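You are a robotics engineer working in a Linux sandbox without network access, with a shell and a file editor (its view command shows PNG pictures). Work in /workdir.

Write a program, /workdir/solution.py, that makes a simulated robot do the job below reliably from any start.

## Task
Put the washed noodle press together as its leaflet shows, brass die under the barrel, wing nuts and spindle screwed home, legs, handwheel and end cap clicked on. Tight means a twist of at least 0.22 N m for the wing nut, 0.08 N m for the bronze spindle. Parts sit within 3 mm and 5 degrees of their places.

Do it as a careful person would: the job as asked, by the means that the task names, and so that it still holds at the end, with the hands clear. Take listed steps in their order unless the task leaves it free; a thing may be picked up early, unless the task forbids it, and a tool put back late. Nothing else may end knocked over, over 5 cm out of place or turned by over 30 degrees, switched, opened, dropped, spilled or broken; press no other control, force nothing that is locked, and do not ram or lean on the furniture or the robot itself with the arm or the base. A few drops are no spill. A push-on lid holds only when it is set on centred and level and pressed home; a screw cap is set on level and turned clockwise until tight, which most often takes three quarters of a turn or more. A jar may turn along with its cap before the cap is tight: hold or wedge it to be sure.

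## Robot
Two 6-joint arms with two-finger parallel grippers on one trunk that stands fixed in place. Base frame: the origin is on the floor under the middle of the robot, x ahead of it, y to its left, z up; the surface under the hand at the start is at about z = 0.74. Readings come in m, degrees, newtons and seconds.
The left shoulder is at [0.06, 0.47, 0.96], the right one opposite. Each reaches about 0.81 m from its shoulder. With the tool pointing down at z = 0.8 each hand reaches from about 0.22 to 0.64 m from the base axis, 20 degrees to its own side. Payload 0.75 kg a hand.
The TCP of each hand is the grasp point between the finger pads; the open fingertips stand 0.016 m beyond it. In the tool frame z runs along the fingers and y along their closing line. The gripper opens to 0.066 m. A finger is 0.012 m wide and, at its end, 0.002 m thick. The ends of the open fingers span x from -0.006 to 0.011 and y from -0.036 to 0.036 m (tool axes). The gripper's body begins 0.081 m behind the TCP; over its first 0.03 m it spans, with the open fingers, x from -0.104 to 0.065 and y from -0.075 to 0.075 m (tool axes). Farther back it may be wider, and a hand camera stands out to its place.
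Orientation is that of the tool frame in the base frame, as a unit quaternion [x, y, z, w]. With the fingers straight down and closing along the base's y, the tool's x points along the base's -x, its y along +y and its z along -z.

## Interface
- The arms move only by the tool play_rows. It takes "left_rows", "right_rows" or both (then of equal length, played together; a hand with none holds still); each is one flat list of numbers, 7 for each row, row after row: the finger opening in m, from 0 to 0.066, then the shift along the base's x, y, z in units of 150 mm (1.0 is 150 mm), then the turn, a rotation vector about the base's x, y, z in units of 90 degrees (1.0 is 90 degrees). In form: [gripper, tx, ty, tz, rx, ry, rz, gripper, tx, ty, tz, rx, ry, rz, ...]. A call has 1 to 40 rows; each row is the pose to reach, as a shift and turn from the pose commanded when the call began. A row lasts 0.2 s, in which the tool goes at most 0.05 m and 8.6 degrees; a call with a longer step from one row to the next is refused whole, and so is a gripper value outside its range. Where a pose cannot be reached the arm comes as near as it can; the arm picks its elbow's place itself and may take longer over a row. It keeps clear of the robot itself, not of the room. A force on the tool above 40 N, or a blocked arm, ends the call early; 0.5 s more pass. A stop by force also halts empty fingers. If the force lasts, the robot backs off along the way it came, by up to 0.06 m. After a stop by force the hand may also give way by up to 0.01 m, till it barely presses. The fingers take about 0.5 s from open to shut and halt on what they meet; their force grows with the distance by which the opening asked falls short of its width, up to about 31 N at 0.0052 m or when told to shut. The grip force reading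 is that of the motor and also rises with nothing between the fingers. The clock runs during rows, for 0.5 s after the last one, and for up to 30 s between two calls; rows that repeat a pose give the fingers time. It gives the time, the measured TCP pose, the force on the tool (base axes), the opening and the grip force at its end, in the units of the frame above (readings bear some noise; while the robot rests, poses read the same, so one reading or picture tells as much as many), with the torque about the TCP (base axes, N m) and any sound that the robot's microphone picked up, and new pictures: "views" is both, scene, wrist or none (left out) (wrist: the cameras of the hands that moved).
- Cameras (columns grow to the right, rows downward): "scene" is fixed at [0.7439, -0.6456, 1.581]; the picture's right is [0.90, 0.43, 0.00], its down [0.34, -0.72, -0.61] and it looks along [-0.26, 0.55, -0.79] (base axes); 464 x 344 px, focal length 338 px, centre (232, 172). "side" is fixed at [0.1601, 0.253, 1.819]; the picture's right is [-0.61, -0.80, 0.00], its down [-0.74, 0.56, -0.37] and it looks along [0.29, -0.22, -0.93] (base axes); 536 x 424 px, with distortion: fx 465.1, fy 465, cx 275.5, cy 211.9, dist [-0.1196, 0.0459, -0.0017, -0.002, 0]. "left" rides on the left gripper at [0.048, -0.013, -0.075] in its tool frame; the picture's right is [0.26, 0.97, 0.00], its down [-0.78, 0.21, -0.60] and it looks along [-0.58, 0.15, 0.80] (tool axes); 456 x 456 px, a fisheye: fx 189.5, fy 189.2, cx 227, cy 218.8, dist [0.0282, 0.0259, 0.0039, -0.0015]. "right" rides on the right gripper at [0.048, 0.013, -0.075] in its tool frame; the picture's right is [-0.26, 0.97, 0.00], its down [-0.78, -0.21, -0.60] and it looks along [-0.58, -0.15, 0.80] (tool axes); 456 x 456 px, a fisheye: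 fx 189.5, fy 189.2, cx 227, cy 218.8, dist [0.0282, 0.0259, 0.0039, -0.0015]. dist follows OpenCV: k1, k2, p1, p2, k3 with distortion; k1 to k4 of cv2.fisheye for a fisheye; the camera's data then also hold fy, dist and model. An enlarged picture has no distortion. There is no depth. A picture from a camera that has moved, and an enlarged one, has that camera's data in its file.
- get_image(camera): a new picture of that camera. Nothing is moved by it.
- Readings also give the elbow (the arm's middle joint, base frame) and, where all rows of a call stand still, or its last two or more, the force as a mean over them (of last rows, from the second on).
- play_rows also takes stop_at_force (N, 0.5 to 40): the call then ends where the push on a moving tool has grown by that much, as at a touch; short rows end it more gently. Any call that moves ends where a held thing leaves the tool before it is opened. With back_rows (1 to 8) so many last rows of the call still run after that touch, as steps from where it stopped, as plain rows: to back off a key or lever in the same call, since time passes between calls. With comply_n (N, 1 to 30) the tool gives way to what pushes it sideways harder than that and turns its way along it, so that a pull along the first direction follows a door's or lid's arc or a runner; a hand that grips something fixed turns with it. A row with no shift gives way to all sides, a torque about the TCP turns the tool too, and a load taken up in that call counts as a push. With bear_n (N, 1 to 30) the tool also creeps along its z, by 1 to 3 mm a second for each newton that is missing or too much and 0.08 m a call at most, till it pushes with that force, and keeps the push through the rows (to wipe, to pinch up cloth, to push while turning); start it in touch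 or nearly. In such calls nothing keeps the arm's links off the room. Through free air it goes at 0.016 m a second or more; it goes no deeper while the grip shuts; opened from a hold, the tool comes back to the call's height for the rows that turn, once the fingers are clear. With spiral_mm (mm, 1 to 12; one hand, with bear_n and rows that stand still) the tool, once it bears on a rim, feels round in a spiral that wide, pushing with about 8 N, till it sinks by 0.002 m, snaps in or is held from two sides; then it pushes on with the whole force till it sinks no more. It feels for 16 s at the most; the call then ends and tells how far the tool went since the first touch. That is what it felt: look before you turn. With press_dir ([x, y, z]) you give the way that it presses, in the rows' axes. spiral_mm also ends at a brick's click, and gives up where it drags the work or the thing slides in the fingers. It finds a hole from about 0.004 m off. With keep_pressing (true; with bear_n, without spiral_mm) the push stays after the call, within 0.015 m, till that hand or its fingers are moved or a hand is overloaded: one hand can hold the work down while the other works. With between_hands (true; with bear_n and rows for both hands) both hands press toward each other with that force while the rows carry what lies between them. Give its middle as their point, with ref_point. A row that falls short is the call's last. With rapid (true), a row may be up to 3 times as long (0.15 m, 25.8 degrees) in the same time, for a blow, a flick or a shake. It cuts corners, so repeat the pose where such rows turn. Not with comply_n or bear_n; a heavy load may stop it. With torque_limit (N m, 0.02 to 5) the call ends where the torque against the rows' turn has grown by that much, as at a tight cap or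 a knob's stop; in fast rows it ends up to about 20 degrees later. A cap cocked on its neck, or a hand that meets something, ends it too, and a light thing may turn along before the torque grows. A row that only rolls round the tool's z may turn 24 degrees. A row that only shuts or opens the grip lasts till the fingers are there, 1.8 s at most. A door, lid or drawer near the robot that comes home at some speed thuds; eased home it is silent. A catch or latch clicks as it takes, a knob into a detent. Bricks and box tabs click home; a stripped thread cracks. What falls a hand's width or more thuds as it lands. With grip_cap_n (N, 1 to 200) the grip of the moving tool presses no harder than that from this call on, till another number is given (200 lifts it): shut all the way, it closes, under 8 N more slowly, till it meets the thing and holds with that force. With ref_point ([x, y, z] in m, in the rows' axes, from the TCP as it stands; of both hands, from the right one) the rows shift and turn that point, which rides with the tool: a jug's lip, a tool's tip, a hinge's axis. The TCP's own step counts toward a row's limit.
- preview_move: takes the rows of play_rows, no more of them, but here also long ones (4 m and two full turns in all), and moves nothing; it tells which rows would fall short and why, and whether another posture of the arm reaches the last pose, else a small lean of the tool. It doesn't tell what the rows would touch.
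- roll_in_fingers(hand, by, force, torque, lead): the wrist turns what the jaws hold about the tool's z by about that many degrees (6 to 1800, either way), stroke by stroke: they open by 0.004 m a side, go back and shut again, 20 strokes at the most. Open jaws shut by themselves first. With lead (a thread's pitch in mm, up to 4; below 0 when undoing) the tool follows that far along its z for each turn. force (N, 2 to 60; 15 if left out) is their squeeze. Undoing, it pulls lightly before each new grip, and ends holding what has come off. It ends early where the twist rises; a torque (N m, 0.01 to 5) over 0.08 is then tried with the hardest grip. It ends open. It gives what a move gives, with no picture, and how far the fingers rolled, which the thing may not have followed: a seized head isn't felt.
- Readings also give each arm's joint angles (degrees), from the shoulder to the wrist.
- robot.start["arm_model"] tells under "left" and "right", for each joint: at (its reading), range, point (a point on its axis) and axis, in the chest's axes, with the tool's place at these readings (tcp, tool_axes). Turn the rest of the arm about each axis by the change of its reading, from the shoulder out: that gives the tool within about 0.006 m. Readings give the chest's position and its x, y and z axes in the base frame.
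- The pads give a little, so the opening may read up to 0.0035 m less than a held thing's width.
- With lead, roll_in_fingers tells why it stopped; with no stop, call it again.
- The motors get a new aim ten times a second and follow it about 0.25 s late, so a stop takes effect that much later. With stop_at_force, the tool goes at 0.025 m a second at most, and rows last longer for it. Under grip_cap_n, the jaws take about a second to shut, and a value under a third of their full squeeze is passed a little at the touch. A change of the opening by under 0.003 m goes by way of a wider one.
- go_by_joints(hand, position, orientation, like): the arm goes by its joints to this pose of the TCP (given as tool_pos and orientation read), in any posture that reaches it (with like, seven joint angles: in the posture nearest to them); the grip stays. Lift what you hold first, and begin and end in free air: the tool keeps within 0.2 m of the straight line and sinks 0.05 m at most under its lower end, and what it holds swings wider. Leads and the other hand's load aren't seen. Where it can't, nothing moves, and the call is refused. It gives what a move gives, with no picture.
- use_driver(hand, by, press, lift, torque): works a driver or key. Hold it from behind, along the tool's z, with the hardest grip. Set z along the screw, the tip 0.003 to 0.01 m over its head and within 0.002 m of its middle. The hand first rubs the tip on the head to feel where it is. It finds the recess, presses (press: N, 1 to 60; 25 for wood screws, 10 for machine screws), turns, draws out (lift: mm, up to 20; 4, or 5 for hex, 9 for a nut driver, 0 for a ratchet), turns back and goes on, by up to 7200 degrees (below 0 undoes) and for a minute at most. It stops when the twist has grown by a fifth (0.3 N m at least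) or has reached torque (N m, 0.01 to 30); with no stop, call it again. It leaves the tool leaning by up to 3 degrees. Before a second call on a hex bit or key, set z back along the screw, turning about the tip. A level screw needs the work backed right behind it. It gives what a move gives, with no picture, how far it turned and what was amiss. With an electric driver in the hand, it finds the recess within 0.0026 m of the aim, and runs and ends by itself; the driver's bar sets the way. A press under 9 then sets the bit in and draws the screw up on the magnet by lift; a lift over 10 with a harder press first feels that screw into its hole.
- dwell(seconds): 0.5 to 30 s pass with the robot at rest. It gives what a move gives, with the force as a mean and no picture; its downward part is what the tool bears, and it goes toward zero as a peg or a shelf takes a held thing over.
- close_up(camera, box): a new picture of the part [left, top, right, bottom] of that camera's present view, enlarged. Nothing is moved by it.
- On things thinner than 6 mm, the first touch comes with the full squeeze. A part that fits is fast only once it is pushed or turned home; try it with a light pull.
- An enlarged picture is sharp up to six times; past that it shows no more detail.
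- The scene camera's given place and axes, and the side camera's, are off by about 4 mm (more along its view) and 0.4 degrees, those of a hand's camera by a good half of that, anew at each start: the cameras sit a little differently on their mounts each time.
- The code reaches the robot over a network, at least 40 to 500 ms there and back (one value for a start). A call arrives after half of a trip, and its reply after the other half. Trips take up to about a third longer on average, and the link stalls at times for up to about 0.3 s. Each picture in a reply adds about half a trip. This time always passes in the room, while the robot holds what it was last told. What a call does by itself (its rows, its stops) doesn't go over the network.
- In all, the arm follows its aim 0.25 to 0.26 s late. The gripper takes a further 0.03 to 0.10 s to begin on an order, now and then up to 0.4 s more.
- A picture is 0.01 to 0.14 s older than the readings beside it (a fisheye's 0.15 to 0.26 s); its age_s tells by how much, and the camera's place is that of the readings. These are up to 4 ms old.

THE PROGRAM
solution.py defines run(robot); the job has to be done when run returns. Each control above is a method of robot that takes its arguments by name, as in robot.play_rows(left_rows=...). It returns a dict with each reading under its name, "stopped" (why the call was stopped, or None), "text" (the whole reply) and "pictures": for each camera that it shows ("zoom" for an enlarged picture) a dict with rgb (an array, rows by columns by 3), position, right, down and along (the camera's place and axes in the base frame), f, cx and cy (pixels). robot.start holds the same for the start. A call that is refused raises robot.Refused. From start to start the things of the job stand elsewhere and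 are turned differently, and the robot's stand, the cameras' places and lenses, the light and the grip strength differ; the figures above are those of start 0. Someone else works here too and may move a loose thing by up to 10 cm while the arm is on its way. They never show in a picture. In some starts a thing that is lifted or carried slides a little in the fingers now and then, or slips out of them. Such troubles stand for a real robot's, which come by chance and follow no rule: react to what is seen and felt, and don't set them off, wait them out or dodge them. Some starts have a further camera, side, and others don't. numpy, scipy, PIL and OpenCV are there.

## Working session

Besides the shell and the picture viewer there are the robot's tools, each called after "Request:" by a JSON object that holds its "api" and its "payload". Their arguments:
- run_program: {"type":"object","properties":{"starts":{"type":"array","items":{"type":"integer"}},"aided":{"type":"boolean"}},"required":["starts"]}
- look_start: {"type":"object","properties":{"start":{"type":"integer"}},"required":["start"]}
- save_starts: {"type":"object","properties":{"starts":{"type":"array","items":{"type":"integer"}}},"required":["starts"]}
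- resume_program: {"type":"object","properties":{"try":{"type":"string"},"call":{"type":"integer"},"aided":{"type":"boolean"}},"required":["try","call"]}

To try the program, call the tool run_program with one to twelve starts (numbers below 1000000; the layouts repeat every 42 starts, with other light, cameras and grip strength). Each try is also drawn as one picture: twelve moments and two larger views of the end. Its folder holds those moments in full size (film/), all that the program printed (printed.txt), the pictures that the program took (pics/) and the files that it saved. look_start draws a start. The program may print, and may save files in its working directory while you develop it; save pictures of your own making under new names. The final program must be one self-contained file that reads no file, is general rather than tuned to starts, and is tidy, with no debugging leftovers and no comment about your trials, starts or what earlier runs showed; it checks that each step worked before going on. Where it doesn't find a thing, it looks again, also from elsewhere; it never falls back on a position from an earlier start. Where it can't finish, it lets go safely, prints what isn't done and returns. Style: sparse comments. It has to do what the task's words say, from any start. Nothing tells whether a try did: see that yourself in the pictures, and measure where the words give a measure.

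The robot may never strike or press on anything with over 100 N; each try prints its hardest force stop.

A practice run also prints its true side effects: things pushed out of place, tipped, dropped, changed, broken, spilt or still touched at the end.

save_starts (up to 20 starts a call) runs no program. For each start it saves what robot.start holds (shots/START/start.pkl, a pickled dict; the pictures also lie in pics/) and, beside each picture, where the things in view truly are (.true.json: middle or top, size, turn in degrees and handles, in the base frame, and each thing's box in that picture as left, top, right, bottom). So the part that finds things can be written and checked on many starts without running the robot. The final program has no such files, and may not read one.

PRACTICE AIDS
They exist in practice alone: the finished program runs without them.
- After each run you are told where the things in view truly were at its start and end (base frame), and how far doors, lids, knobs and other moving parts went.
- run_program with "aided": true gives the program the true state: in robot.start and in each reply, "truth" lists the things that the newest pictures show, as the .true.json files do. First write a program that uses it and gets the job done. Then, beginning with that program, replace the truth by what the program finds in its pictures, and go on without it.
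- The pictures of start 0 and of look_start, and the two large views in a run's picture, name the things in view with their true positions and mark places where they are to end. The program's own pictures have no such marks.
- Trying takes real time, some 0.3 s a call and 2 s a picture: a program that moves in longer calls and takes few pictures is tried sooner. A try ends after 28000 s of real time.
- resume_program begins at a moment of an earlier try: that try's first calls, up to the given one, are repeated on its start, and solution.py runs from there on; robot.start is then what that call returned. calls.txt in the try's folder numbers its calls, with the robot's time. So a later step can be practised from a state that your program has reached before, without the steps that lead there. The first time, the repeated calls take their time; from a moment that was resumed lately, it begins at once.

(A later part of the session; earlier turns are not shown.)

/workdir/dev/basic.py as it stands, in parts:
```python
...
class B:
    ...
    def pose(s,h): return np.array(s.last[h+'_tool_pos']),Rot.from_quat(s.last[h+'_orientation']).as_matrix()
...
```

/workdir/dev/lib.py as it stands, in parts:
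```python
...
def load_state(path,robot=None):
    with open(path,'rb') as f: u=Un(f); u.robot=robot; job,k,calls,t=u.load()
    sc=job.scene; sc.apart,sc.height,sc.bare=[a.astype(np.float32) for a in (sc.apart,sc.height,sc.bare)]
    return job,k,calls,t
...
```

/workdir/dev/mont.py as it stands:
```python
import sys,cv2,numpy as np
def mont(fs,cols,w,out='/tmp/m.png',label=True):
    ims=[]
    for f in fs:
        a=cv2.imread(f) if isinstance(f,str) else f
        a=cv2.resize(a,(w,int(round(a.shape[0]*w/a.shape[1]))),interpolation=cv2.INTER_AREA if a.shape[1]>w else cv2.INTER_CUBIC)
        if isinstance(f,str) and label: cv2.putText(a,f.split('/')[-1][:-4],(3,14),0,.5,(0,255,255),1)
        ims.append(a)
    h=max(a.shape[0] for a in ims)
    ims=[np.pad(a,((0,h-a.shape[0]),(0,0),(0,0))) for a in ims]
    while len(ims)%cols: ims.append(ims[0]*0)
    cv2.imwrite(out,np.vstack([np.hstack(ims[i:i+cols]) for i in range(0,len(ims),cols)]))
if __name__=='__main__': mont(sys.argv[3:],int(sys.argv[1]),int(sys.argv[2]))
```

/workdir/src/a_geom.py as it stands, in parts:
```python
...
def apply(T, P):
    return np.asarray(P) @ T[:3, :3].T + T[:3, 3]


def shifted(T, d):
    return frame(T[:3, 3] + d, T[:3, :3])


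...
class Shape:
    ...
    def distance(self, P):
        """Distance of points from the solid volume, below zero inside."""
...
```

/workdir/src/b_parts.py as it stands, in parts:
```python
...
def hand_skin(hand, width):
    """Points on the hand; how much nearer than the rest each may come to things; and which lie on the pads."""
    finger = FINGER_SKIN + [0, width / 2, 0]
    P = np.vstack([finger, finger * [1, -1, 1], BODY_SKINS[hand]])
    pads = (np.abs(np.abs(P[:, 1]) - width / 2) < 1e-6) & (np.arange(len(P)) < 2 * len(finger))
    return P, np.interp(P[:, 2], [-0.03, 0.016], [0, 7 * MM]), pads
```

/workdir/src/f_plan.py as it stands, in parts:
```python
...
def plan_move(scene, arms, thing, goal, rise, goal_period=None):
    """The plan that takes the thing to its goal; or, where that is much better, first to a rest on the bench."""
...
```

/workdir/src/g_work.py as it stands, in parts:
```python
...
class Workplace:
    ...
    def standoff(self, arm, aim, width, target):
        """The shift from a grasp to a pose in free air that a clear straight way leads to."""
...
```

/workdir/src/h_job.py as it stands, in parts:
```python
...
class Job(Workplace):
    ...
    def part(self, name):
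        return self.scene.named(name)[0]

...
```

View /tmp/m.png

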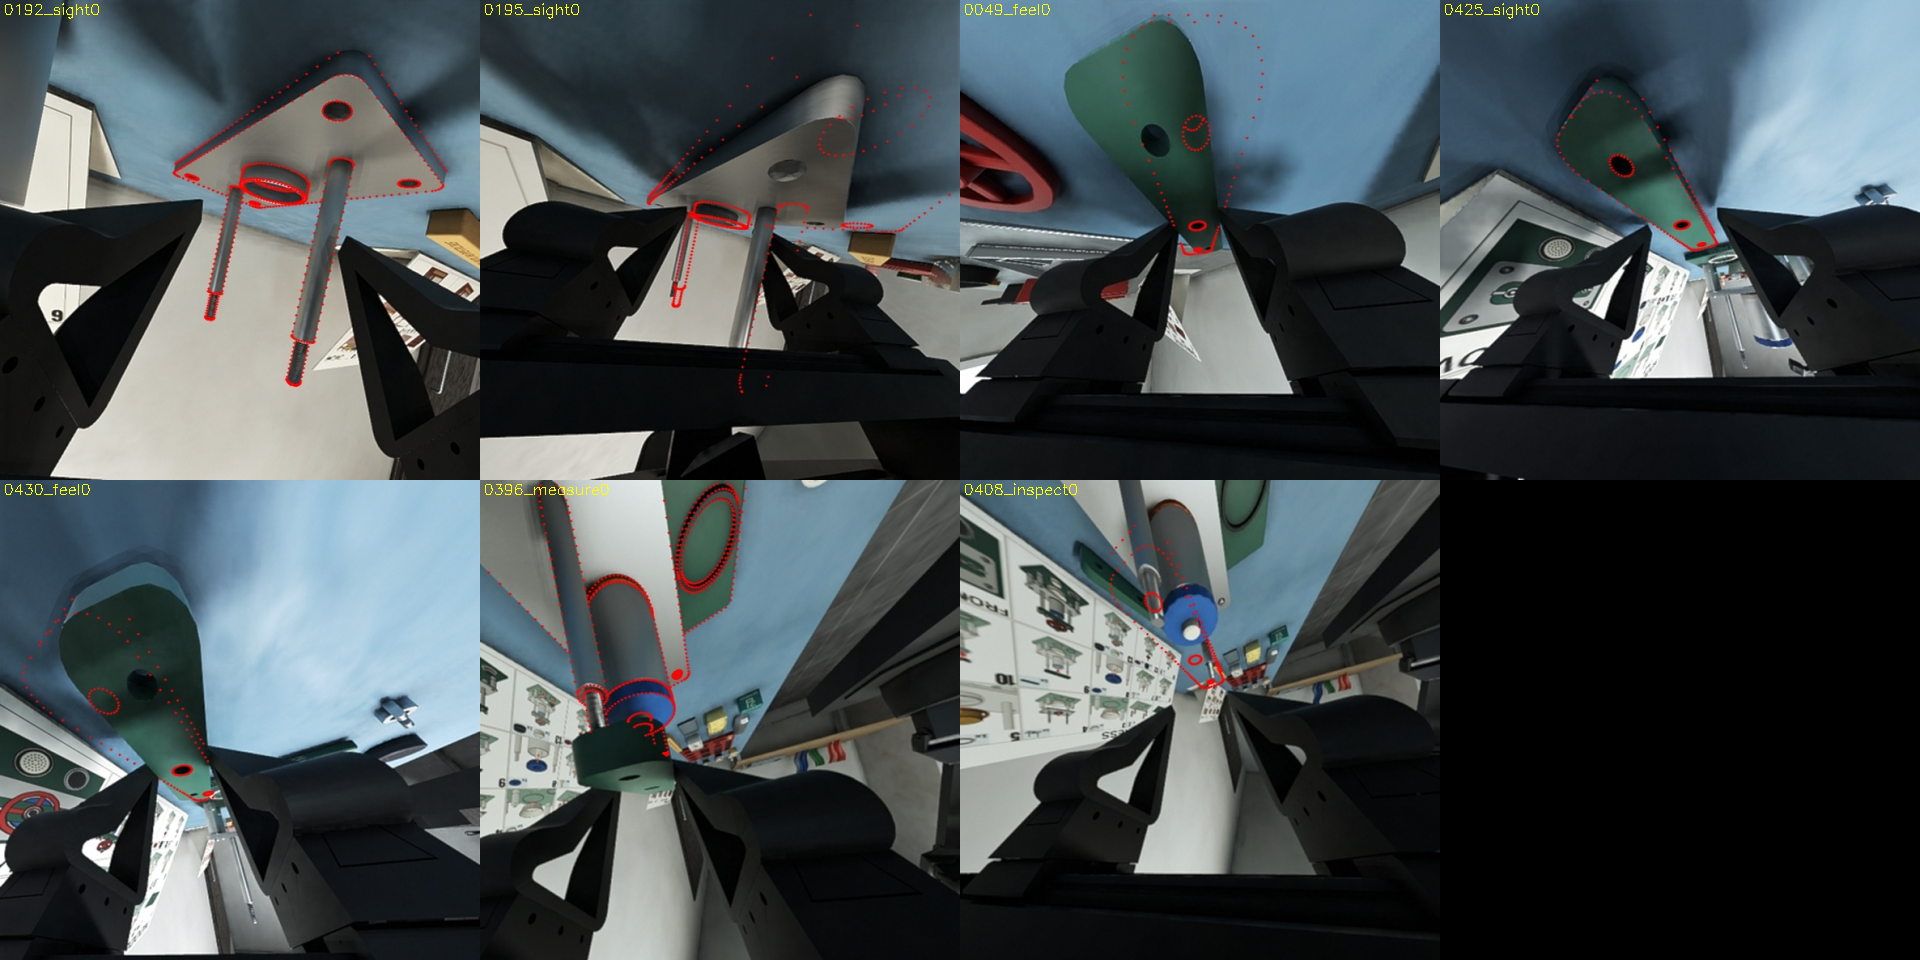

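```bash
cd /workdir/dev; export OMP_NUM_THREADS=1; python3 - <<'E'
from lib import *
job=load_state('../runs/014_start18/state_5.pkl')[0]; th=job.part('table')
p=plan_move(job.scene,job.arms,th,job.at(0,0,76),.02); aim=p.source@p.grasp.pose; away=job.standoff(p.arm,aim,.066,th)
print(p.cost,away/MM,p.grasp.pose[:3,2])
P,al,pads=hand_skin('left',.066)
for u in (1,.75,.5,.25,0):
    Q=apply(inv(th.pose)@shifted(aim,away*u),P); d=th.shape.distance(Q); d[Q[:,2]<.025]=1; k=d.argmin(); print(u,d[k]/MM,P[k]/MM,Q[k]/MM)
E
ls ../runs/014_start18/film; cd ../runs; python3 /workdir/dev/mont.py 3 640 $(ls 014_start18/film/* | tail -2) $(ls 014_start15/dbg/*feel*| tail -3) $(ls 014_start15/dbg/*sight*| tail -1)
```

```text
24.001907053607948 [-72.06 -36.72  39.49] [ 0.71  0.41 -0.57]
1 17.040648277445975 [-2. 33. 16.] [-80.05  -8.11  56.36]
0.75 -1.4920875304477244 [-2. 33. 16.] [-62.54   2.    46.49]
0.5 -2.4149422040998116 [ 4.37 33.    0.  ] [-59.54   3.73  40.58]
0.25 -2.4285945964252367 [ -4.44  33.   -32.  ] [-60.36   3.26  56.27]
0 -2.4332259423257656 [ 19.3  33.  -40. ] [-60.32   3.28  31.54]
00_0s.png
01_35s.png
02_52s.png
03_69s.png
04_88s.png
05_110s.png
06_136s.png
07_164s.png
08_198s.png
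09_236s.png
10_282s.png
11_313s.png
```

View /tmp/m.png

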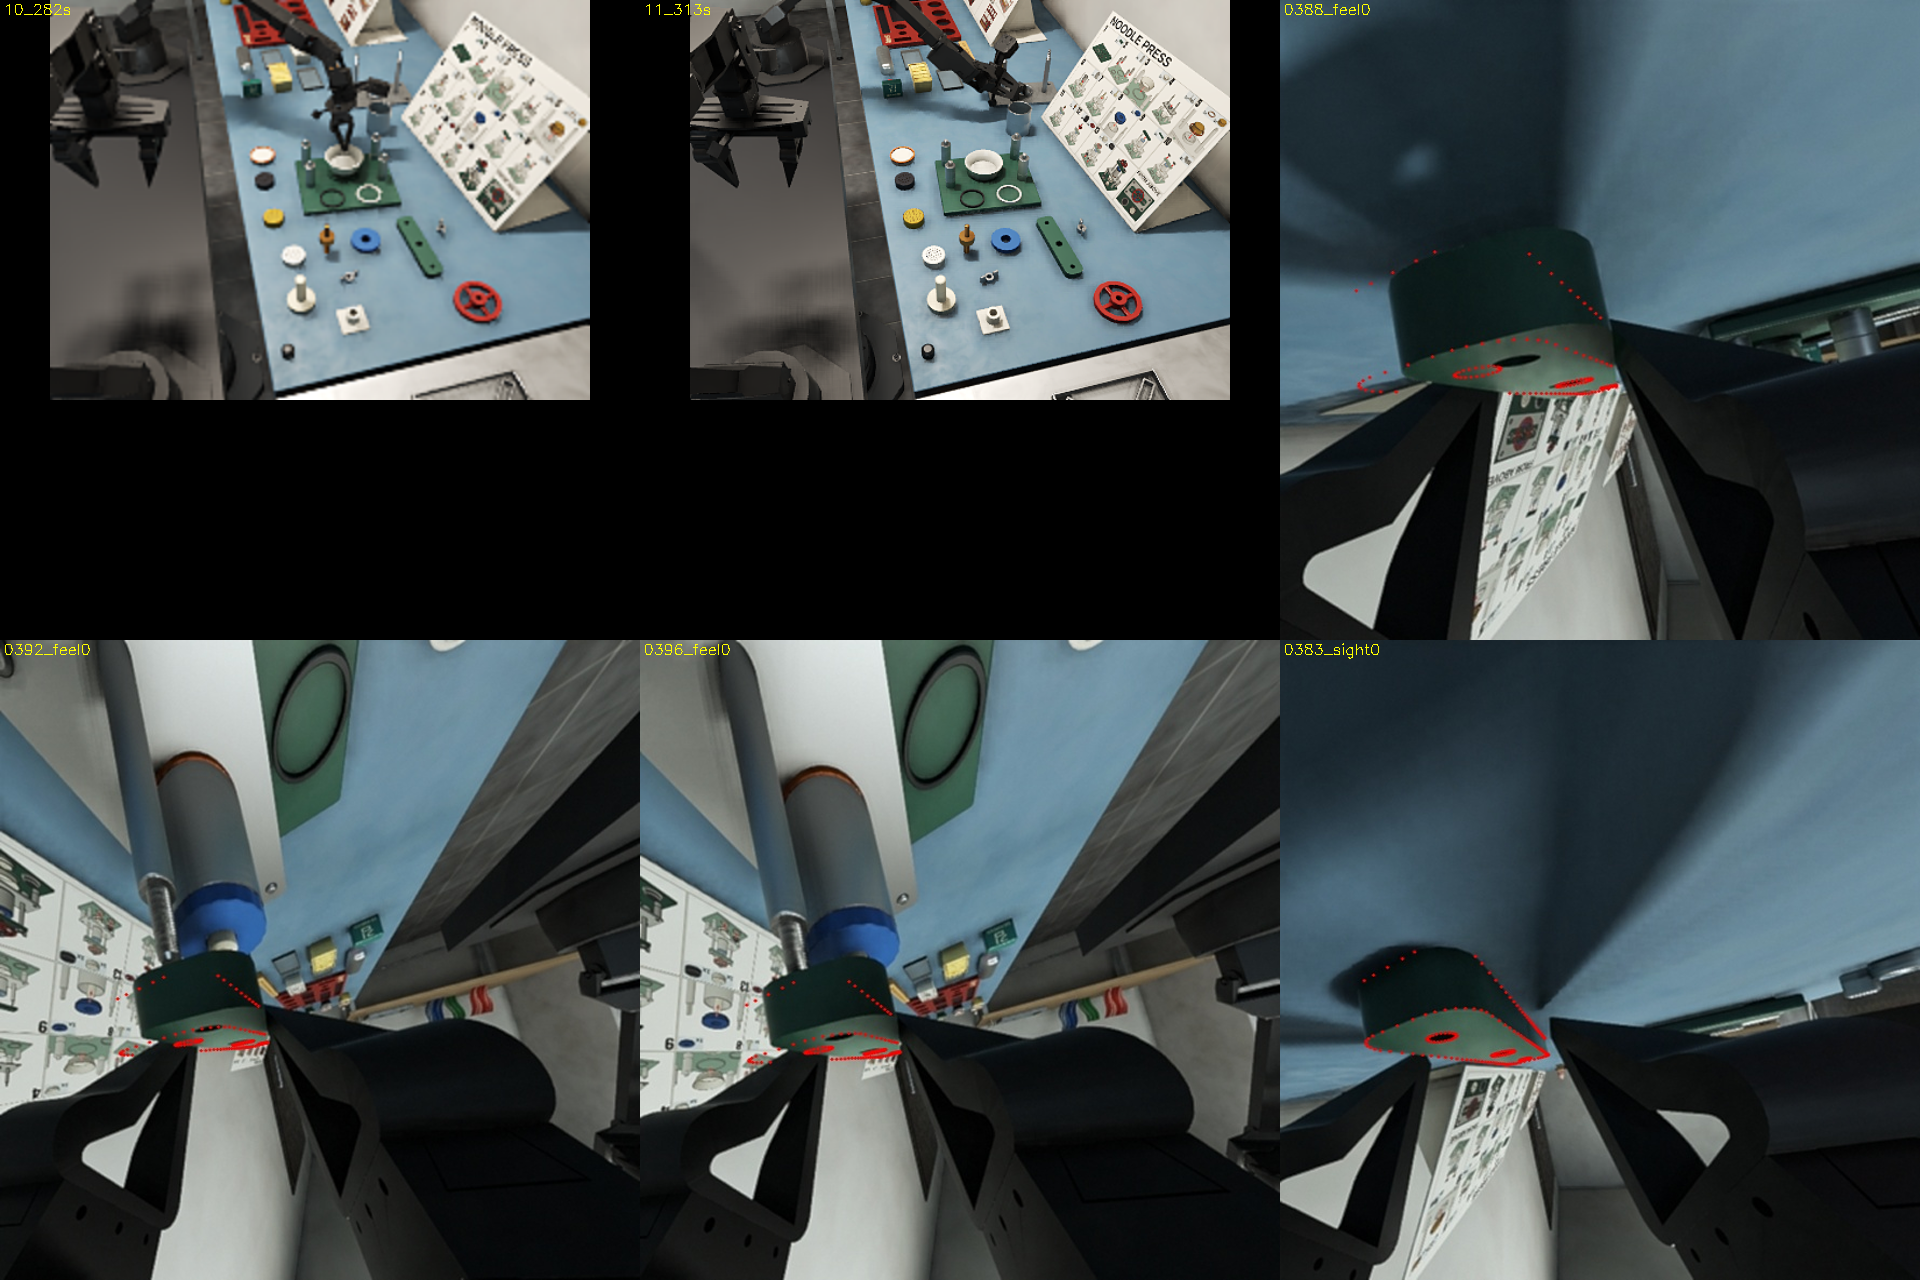

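```bash
cd /workdir; ls; wc -l src/*.py dev/*.py; cat solution.py
```

```text
dev
pics
runs
shots
solution.py
src
start0
   243 src/a_geom.py
   188 src/b_parts.py
   231 src/c_vision.py
   288 src/d_arm.py
   224 src/e_search.py
   288 src/f_plan.py
   401 src/g_work.py
    36 src/h_job.py
    50 dev/basic.py
    28 dev/cam.py
     8 dev/ed.py
    51 dev/fitdims.py
    67 dev/lib.py
    13 dev/mont.py
    20 dev/rect.py
     7 dev/s1.py
     5 dev/s2.py
    37 dev/s3.py
    31 dev/s4.py
    10 dev/s5.py
    10 dev/s6.py
    19 dev/s7.py
    18 dev/s8.py
    15 dev/t1.py
    10 dev/t10.py
    41 dev/t11.py
     8 dev/t12.py
    27 dev/t2.py
    11 dev/t3.py
    29 dev/t4.py
    16 dev/t5.py
    23 dev/t6.py
    34 dev/t7.py
    10 dev/t8.py
    11 dev/t9.py
  2508 total
import sys; sys.path.insert(0,'/workdir/dev')
from lib import *
def yoke_test(job):
    th=job.part('yoke'); arm=job.arms[1]
    for skew in (14,28,40):
        G=[g for g in grasps_for('yoke') if abs(abs(wrap(np.arctan2(*(g.pose[:2,1][::-1]))-np.pi/2,np.pi))/DEG-skew)<1]
        c,src=rate(job.scene,arm,G,th.pose,np.pi,th,.03); c=c+[g.cost for g in G]; k=c.argmin()
        DEV.note('YOKE',skew,c[k],180-lean_of(G[k].pose)/DEG,G[k].width/MM,G[k].pose[:3,3]/MM)
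        if not np.isfinite(c[k]): continue
        try: job.take(Plan(0,arm,G[k],src[k],src[k]),th)
        except Gone as e: DEV.note(e)
        job.link.call('close_up',camera='scene',box=[int(x) for x in np.r_[job.fixed['scene'].project(th.pose[:3,3])-40,job.fixed['scene'].project(th.pose[:3,3])+40]])
        arm.line(shifted(arm.read,-.029*UP)); th=job.let_go(arm,G[k],th.pose)
        try: job.sight(arm,th,6)
        except Gone as e: DEV.note(e); break
def run(robot):
    if os.getcwd().endswith('start17'): dev_run(robot,last=0,extra=yoke_test)
    else: dev_run(robot,last=12)
```

```bash
cd /workdir; cat src/a_geom.py src/b_parts.py
```

```text
"""Assembles the noodle press.

Every part has a small geometric model. Its edges are fitted to the pictures to find the part, to learn where the
soft arms truly are, and to line up what a hand holds with its place. The base is fixed near the end of the arms'
reach, so grasps are planned with a leaning tool and checked for room.
"""
import functools
import heapq
import itertools
import re

import cv2
import numpy as np
from scipy.spatial.transform import Rotation

cv2.setNumThreads(1)

MM = 0.001
DEG = np.pi / 180
BENCH = 0.74
PIXEL_MIDDLE = 0.5
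HANDS = ("left", "right")
UP = np.array([0.0, 0.0, 1.0])


# ---------------------------------------------------------------- frames

def norm(v):
    return float(np.linalg.norm(v))


def unit(v):
    return np.asarray(v, float) / (np.linalg.norm(v, axis=-1, keepdims=True) + 1e-12)


def wrap(a, period=2 * np.pi):
    return (a + period / 2) % period - period / 2


def rot(v):
    return cv2.Rodrigues(np.asarray(v, float))[0]


def rotvec(R):
    return Rotation.from_matrix(R).as_rotvec()


def frame(t=(0, 0, 0), R=None):
    T = np.eye(4)
    T[:3, 3] = t
    if R is not None:
        T[:3, :3] = R
    return T


def flat(x, y, z, yaw=0.0):
    return frame((x, y, z), rot([0, 0, yaw]))


def inv(T):
    return frame(-T[:3, :3].T @ T[:3, 3], T[:3, :3].T)


def apply(T, P):
    return np.asarray(P) @ T[:3, :3].T + T[:3, 3]


def shifted(T, d):
    return frame(T[:3, 3] + d, T[:3, :3])


def nudged(T, x, pivot=None):
    """T shifted by x[:3] and turned by x[3:] about pivot, all in the outer frame."""
    pivot = T[:3, 3] if pivot is None else pivot
    R = rot(x[3:])
    return frame(pivot + R @ (T[:3, 3] - pivot) + x[:3], R @ T[:3, :3])


def gap(A, B):
    """The shift and turn that take A to B."""
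    return np.r_[B[:3, 3] - A[:3, 3], rotvec(B[:3, :3] @ A[:3, :3].T)]


def yaw_of(T):
    return float(np.arctan2(T[1, 0], T[0, 0]))


def lean_of(T):
    return float(np.arccos(np.clip(T[2, 2], -1, 1)))


def spin(T, angle):
    return T @ flat(0, 0, 0, angle)


def skews(P):
    S = np.zeros(P.shape[:-1] + (3, 3))
    S[..., 0, 1], S[..., 0, 2], S[..., 1, 2] = -P[..., 2], P[..., 1], -P[..., 0]
    return S - np.swapaxes(S, -1, -2)


# ---------------------------------------------------------------- shapes

class Shape:
    """A part made of upright rounds and slabs (given in mm): its edges, outlines and solid volume."""

    def __init__(self):
        self.points, self.tangents = np.zeros((0, 3)), np.zeros((0, 3))
        self.flanks = np.zeros((0, 5))
        self.solids = []
        self.low, self.high = np.full(3, 1.0), np.full(3, -1.0)

    def _add(self, P, T):
        self.points = np.vstack([self.points, P * MM])
        self.tangents = np.vstack([self.tangents, T])

    def _solid(self, at, z0, z1, half, boxy, holes):
        at, half = np.array(at) * MM, np.array(half) * MM
        self.solids.append((at, z0 * MM, z1 * MM, half, boxy, np.array(holes, float).reshape(-1, 3) * MM))
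        self.low = np.minimum(self.low, [*(at - half), z0 * MM])
        self.high = np.maximum(self.high, [*(at + half), z1 * MM])

    def arc(self, z, r, at=(0, 0), start=0.0, sweep=2 * np.pi, count=None):
        count = count or max(4, int(sweep / np.pi * (8 + 0.9 * r)))
        a = start + sweep * (np.arange(count) + 0.5) / count
        c, s = np.cos(a), np.sin(a)
        self._add(np.c_[at[0] + r * c, at[1] + r * s, 0 * a + z], np.c_[-s, c, 0 * a])
        return self

    def line(self, a, b, count=None):
        a, b = np.array(a, float), np.array(b, float)
        count = count or max(3, int(norm(b - a) / 5))
        self._add(a + np.outer((np.arange(count) + 0.5) / count, b - a), np.tile(unit(b - a), (count, 1)))
        return self

    def round(self, z0, z1, r0, r1=None, bore=0.0, at=(0, 0), rims="bt", bores="bt", flank=True):
        r1 = r0 if r1 is None else r1
        for key, z, r in (("b", z0, r0), ("t", z1, r1)):
            if key in rims:
                self.arc(z, r, at)
            if bore and key in bores:
                self.arc(z, bore, at)
        if flank:
            count = 1 + int(np.sqrt(z1 - z0) * 2)
            u = (np.arange(count) + 0.5) / count
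            rows = np.c_[0 * u + at[0], 0 * u + at[1], z0 + u * (z1 - z0), r0 + u * (r1 - r0)] * MM
            self.flanks = np.vstack([self.flanks, np.c_[rows, 0 * u + (r1 - r0) / (z1 - z0)]])
        self._solid(at, z0, z1, [min(r0, r1)] * 2, False, [(*at, bore)] if bore else [])
        return self

    def slab(self, z0, z1, hx, hy, corner=0.0, holes=(), at=(0, 0), rims="bt"):
        for key, z in (("b", z0), ("t", z1)):
            if key not in rims:
                continue
            for s in (-1, 1):
                self.line((at[0] - hx + corner, at[1] + s * hy, z), (at[0] + hx - corner, at[1] + s * hy, z))
                self.line((at[0] + s * hx, at[1] - hy + corner, z), (at[0] + s * hx, at[1] + hy - corner, z))
            if corner > 3:
                for k, (sx, sy) in enumerate(((1, 1), (-1, 1), (-1, -1), (1, -1))):
                    self.arc(z, corner, (at[0] + sx * (hx - corner), at[1] + sy * (hy - corner)), k * np.pi / 2, np.pi / 2)
            for x, y, r in holes:
                self.arc(z, r, (x, y))
        self._solid(at, z0, z1, (hx, hy), True, holes)
        return self

    @property
    def middle(self):
        return (self.low + self.high) / 2

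    @property
    def radius(self):
        return norm(self.high - self.low) / 2

    def hull(self):
        """Points spread over the surface."""
        P = np.vstack([self.edges(eye)[0] for eye in ([1, 0, 0], [0, 1, 0])])
        return P[np.unique(np.rint(P / 0.007), axis=0, return_index=True)[1]]

    def edges(self, eye):
        """Points and tangents of all edges and outlines for a viewer at eye."""
        x, y, z, r, slope = self.flanks.T
        dx, dy = eye[0] - x, eye[1] - y
        half = np.arccos(np.clip((r + slope * (eye[2] - z)) / (np.hypot(dx, dy) + 1e-9), -1, 1))
        P, T = [self.points], [self.tangents]
        for side in (-1, 1):
            a = np.arctan2(dy, dx) + side * half
            P.append(np.c_[x + r * np.cos(a), y + r * np.sin(a), z])
            T.append(unit(np.c_[slope * np.cos(a), slope * np.sin(a), 0 * a + 1]))
        return np.vstack(P), np.vstack(T)

    def hides(self, P, eye, grow):
        """Which points the shape, grown by that much, hides from eye."""
        hidden = np.zeros(len(P), bool)
        D = eye - P
        D = np.where(np.abs(D) < 1e-9, 1e-9, D)
        flat_sq = D[:, 0] ** 2 + D[:, 1] ** 2

        def through_circle(x, y, r):
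            ox, oy = P[:, 0] - x, P[:, 1] - y
            b = (ox * D[:, 0] + oy * D[:, 1]) / flat_sq
            disc = b * b - (ox * ox + oy * oy - r * r) / flat_sq
            root = np.where(disc > 0, np.sqrt(np.abs(disc)), -9.0)
            return -b - root, -b + root

        def through_band(axis, lo, hi):
            a, b = (lo - P[:, axis]) / D[:, axis], (hi - P[:, axis]) / D[:, axis]
            return np.minimum(a, b), np.maximum(a, b)

        for at, z0, z1, half, boxy, holes in self.solids:
            spans = [through_band(2, z0 - grow, z1 + grow)]
            if boxy:
                spans += [through_band(k, at[k] - half[k] - grow, at[k] + half[k] + grow) for k in (0, 1)]
            else:
                spans.append(through_circle(*at, half[0] + grow))
            enter = np.maximum(np.max([s[0] for s in spans], 0), 0)
            leave = np.minimum(np.min([s[1] for s in spans], 0), 1)
            hit = leave > enter
            if hit.any():
                for x, y, r in holes:
                    a, b = through_circle(x, y, r - grow)
                    hit &= ~((a <= enter) & (b >= leave))
                hidden |= hit
        return hidden

    def distance(self, P):
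        """Distance of points from the solid volume, below zero inside."""
        best = np.full(len(P), 1.0)
        for at, z0, z1, half, boxy, holes in self.solids:
            d = P[:, :2] - at
            if boxy:
                d = np.abs(d) - half
                side = np.hypot(*np.maximum(d, 0).T) + np.minimum(d.max(1), 0)
            else:
                side = np.hypot(*d.T) - half[0]
            for x, y, r in holes:
                side = np.maximum(side, r - np.hypot(P[:, 0] - x, P[:, 1] - y))
            tall = np.maximum(z0 - P[:, 2], P[:, 2] - z1)
            outside = np.hypot(np.maximum(side, 0), np.maximum(tall, 0))
            best = np.minimum(best, outside + np.minimum(np.maximum(side, tall), 0))
        return best


PEGS = [(80 * a, 36 * b) for a in (-1, 1) for b in (-1, 1)]
AXIS_Y, POST_X, RING_X, RING_Y = 30, 58, 40, -55


def make_shapes():
    base = Shape().slab(0, 16, 105, 85, rims="").slab(0.6, 15.9, 104.4, 84.4, 2, rims="b")
    for s in (-1, 1):
        base.line((-102, s * 84.4, 15.7), (102, s * 84.4, 15.7)).line((s * 104.4, -82, 15.7), (s * 104.4, 82, 15.7))
        base.round(16, 21, 26.45, bore=22.8, at=(s * RING_X, RING_Y))
    base.solids = base.solids[2:] + [(np.zeros(2), 0.001, 0.0156, np.array([0.1043, 0.0843]), True, np.zeros((0, 3)))]
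    base.round(16, 20.1, 37.75, bore=34.5, at=(0, AXIS_Y))
    for x, y in PEGS:
        base.round(16, 30.4, 4.95, at=(x, y + AXIS_Y)).round(30.4, 32, 4.95, 3.6, at=(x, y + AXIS_Y), rims="t")

    table = Shape().slab(0, 8, 95, 50, 8, [(x, y, 5.55) for x, y in PEGS] + [(0, 0, 17.9)]).round(8, 18, 25.15, bore=22.85)
    nut = Shape().round(0, 10, 9, bore=4.55)
    for s in (-1, 1):
        at = (s * POST_X, 0)
        table.round(8, 108, 6.45, at=at).round(108, 132.8, 3.95, at=at).round(132.8, 134, 3.95, 2.8, at=at, rims="t")
        nut.slab(3, 18.3, 5.5, 1.9, at=(s * 13.3, 0))
        for a in (-1, 1):
            nut.line((s * 18.7, a * 1.7, 4), (s * 18.7, a * 1.7, 17))

    return {
        "base": base,
        "leg": Shape().round(0, 60, 10.9).round(60, 69.3, 4.95).round(69.3, 71, 4.95, 3.2, rims="t").arc(17, 10.9),
        "dish": Shape().round(0, 9, 32.5, 35.6, 30.5, rims="b", bores="").round(9, 18, 35.6, 38.8, 33.5, rims="", bores="")
        .round(18, 27.6, 38.8, 42, 36.6, rims="t", bores="").round(0, 3, 31, rims="", flank=False).arc(3.2, 30.3),
        "table": table,
        "seal": Shape().round(0.4, 4.7, 29.35, bore=25.9),
        "stand": Shape().round(0, 10, 28.7, rims="b").round(10, 12.8, 24.3, rims="t", flank=False),
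        "die": Shape().round(0, 16.8, 22).round(16.8, 18, 22, 20.8, rims="", flank=False),
        "barrel": Shape().round(0, 70, 29.15, bore=26.5),
        "piston": Shape().round(0, 14, 25.35).round(14, 74.2, 8.95).round(74.2, 76, 7.5, rims="", flank=False),
        "lid": Shape().round(7, 16, 29.1, bore=9.8).round(0, 7, 25.3, bore=9.8, rims="b", bores="b"),
        "yoke": Shape().slab(0, 14, 75, 18, 11, [(-POST_X, 0, 4.4), (POST_X, 0, 4.4), (0, 0, 6.45)]),
        "nut": nut,
        "spindle": Shape().round(0, 34, 5.85).round(34, 48, 14.8).round(48, 75.5, 4.95).round(75.5, 77, 3.8, rims="", flank=False),
        "wheel": Shape().round(0, 10, 41.5, bore=32.7).round(0, 17, 13.9, bore=5.4),
        "cap": Shape().round(0, 14.3, 10.95).round(14.3, 19.6, 10.95, 6.6, rims="t"),
        "holder": Shape().slab(0, 5, 25, 25).round(5, 25, 12, bore=7),
    }


SHAPES = make_shapes()


# ---------------------------------------------------------------- arm kinematics

UPPER_ARM, FOREARM, WRIST = 0.3059, 0.3, 0.1998
TOOL_AXES = np.array([[0, 0, 1.0], [0, 1, 0], [-1, 0, 0]])
DOWN = np.diag([-1.0, 1, -1])


def about(axis, angle):
    """Turns about one axis, for any array of angles."""
    angle = np.asarray(angle, float)
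    R = np.zeros(angle.shape + (3, 3))
    i, j = (axis + 1) % 3, (axis + 2) % 3
    R[..., axis, axis] = 1
    R[..., i, i] = R[..., j, j] = np.cos(angle)
    R[..., j, i] = np.sin(angle)
    R[..., i, j] = -np.sin(angle)
    return R


def tool_turn(azimuth, tilt, roll=0.0):
    """The tool pointing down, then leaning so that the fingers point out along azimuth."""
    return about(2, azimuth) @ about(1, -np.asarray(tilt)) @ DOWN @ about(2, roll)


def joints_for(shoulder, T):
    """Waist, shoulder, elbow, forearm roll, wrist bend and wrist roll for any array of tool poses."""
    w = T[..., :3, 3] - WRIST * T[..., :3, 2] - shoulder
    d = np.linalg.norm(w, axis=-1)
    waist = np.arctan2(w[..., 1], w[..., 0])
    lift = np.arccos(np.clip((UPPER_ARM ** 2 + d * d - FOREARM ** 2) / (2 * UPPER_ARM * d), -1, 1))
    elbow = np.arccos(np.clip((d * d - UPPER_ARM ** 2 - FOREARM ** 2) / (2 * UPPER_ARM * FOREARM), -1, 1))
    pitch = -np.arcsin(w[..., 2] / d) - lift
    M = np.swapaxes(about(2, waist) @ about(1, pitch + elbow), -1, -2) @ T[..., :3, :3] @ TOOL_AXES.T
    bend = np.arccos(np.clip(M[..., 0, 0], -1, 1))
    return np.stack([waist, pitch, elbow, np.arctan2(M[..., 1, 0], -M[..., 2, 0]), bend,
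                     np.arctan2(M[..., 0, 1], M[..., 0, 2])], -1)


def forward(shoulder, q):
    """The tool pose, and each joint's point and axis, for any array of joint angles."""
    R, p, points, axes = np.eye(3), np.zeros(q.shape[:-1] + (3,)) + shoulder, [], []
    for j, (axis, length) in enumerate(zip((2, 1, 1, 0, 1, 0), (0, UPPER_ARM, FOREARM, 0, 0, WRIST))):
        R = R @ about(axis, q[..., j])
        points.append(p)
        axes.append(R[..., axis])
        p = p + length * R[..., 0]
    T = np.zeros(q.shape[:-1] + (4, 4))
    T[..., :3, :3], T[..., :3, 3], T[..., 3, 3] = R @ TOOL_AXES, p, 1
    return T, np.array(points), np.array(axes)


def reach_margin(q):
    """How far joint angles lie inside the arm's limits, in metres at the wrist (a degree counts as 3 mm)."""
    stretch = np.sqrt(UPPER_ARM ** 2 + FOREARM ** 2 + 2 * UPPER_ARM * FOREARM * np.cos(np.maximum(q[..., 2], 0)))
    q = q / DEG
    turns = np.min([-9.8 - q[..., 1], (q[..., 4] - 8) / 2, 124 - q[..., 4], 110 - np.abs(q[..., 3]),
                    172 - np.abs(q[..., 5]), 160 - q[..., 2]], 0)
    return np.minimum(0.603 - stretch, turns * 3 * MM)


# ---------------------------------------------------------------- the gripper's shape

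FINGER = [(16, -2, 7, 2.5), (0, -7.7, 10.4, 10), (-16, -13.5, 14, 17), (-35, -20, 18, 24), (-58, -26, 24, 26)]
FINGER_OUTLINE = [((-1.9, 0, 16.4), (-25.7, 6.6, -50)), ((6.9, 3.9, 17.2), (18, 24.6, -35)), ((0, 0, 16.4), (5.5, 0, 16.3))]
BODY = [((-14, 26), (-75, 75), (-100, -81)), ((-22, 26), (-72, 72), (-120, -100)), ((-34, 22), (-28, 28), (-145, -95)),
        ((-104, -56), (-22, 22), (-140, -84)), ((-60, -30), (-11, 11), (-138, -110)), ((-30, 30), (-32, 32), (-225, -145))]
CAMERA_BOX = {"left": ((34, 66), (-30, 4), (-104, -76)), "right": ((34, 66), (-4, 30), (-104, -76))}


def boxes(rows):
    shape = Shape()
    for (x0, x1), (y0, y1), (z0, z1) in rows:
        shape.slab(z0, z1, (x1 - x0) / 2, (y1 - y0) / 2, at=((x0 + x1) / 2, (y0 + y1) / 2), rims="")
    return shape


def finger_at(z):
    table = np.array(FINGER[::-1], float)
    return [np.interp(z, table[:, 0], table[:, k]) for k in (1, 2, 3)]


def finger_shape(side):
    cuts = [16, 11, 6, 0, -7, -15, -25, -36, -48, -62, -81]
    rows = []
    for z1, z0 in zip(cuts, cuts[1:]):
        x0, x1, thick = finger_at(max((z0 + z1) / 2, -58))
        rows.append(((x0, x1), sorted((0, side * thick)), (z0, z1)))
    return boxes(rows)


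FINGER_SHAPES = {side: finger_shape(side) for side in (-1, 1)}
BODY_SHAPE = boxes(BODY)


def hand_bodies(T, width, grow):
    fingers = [(shape, T @ frame((0, side * width / 2, 0)), grow) for side, shape in FINGER_SHAPES.items()]
    return fingers + [(BODY_SHAPE, T, grow)]


LIMB = Shape().round(-40, 340, 52, rims="", flank=False)


def arm_bodies(shoulder, q):
    T, points, _ = forward(shoulder, q)
    bodies = hand_bodies(T, 0.066, 0.02)
    for a, b in ((points[1], points[2]), (points[2], points[3]), (points[1], points[1] - UP * 0.3 + 1e-3)):
        turn = unit(np.cross(UP, b - a)) * np.arccos(unit(b - a)[2])
        bodies.append((LIMB, frame(a, rot(turn)), 0.01))
    return bodies


def skin(rows, spacing):
    """Points on the faces of boxes given in mm."""
    points = []
    for box in rows:
        axes = [np.linspace(lo, hi, int((hi - lo) / spacing) + 2) for lo, hi in box]
        block = np.stack(np.meshgrid(*axes, indexing="ij"), -1)
        inner = np.zeros(block.shape[:3], bool)
        inner[1:-1, 1:-1, 1:-1] = True
        points.append(block[~inner])
    return np.vstack(points) * MM


def finger_skin():
    points = []
    for z in np.r_[16, 12, 7, np.arange(0, -81, -8)]:
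        x0, x1, thick = finger_at(z)
        points += [(x, y, z) for x in np.linspace(x0, x1, int((x1 - x0) / 9) + 2) for y in np.linspace(0, thick, int(thick / 12) + 2)]
    return np.array(points) * MM


FINGER_SKIN = finger_skin()
BODY_SKINS = {hand: skin(BODY + [CAMERA_BOX[hand]], 13) for hand in HANDS}


def hand_skin(hand, width):
    """Points on the hand; how much nearer than the rest each may come to things; and which lie on the pads."""
    finger = FINGER_SKIN + [0, width / 2, 0]
    P = np.vstack([finger, finger * [1, -1, 1], BODY_SKINS[hand]])
    pads = (np.abs(np.abs(P[:, 1]) - width / 2) < 1e-6) & (np.arange(len(P)) < 2 * len(finger))
    return P, np.interp(P[:, 2], [-0.03, 0.016], [0, 7 * MM]), pads
```

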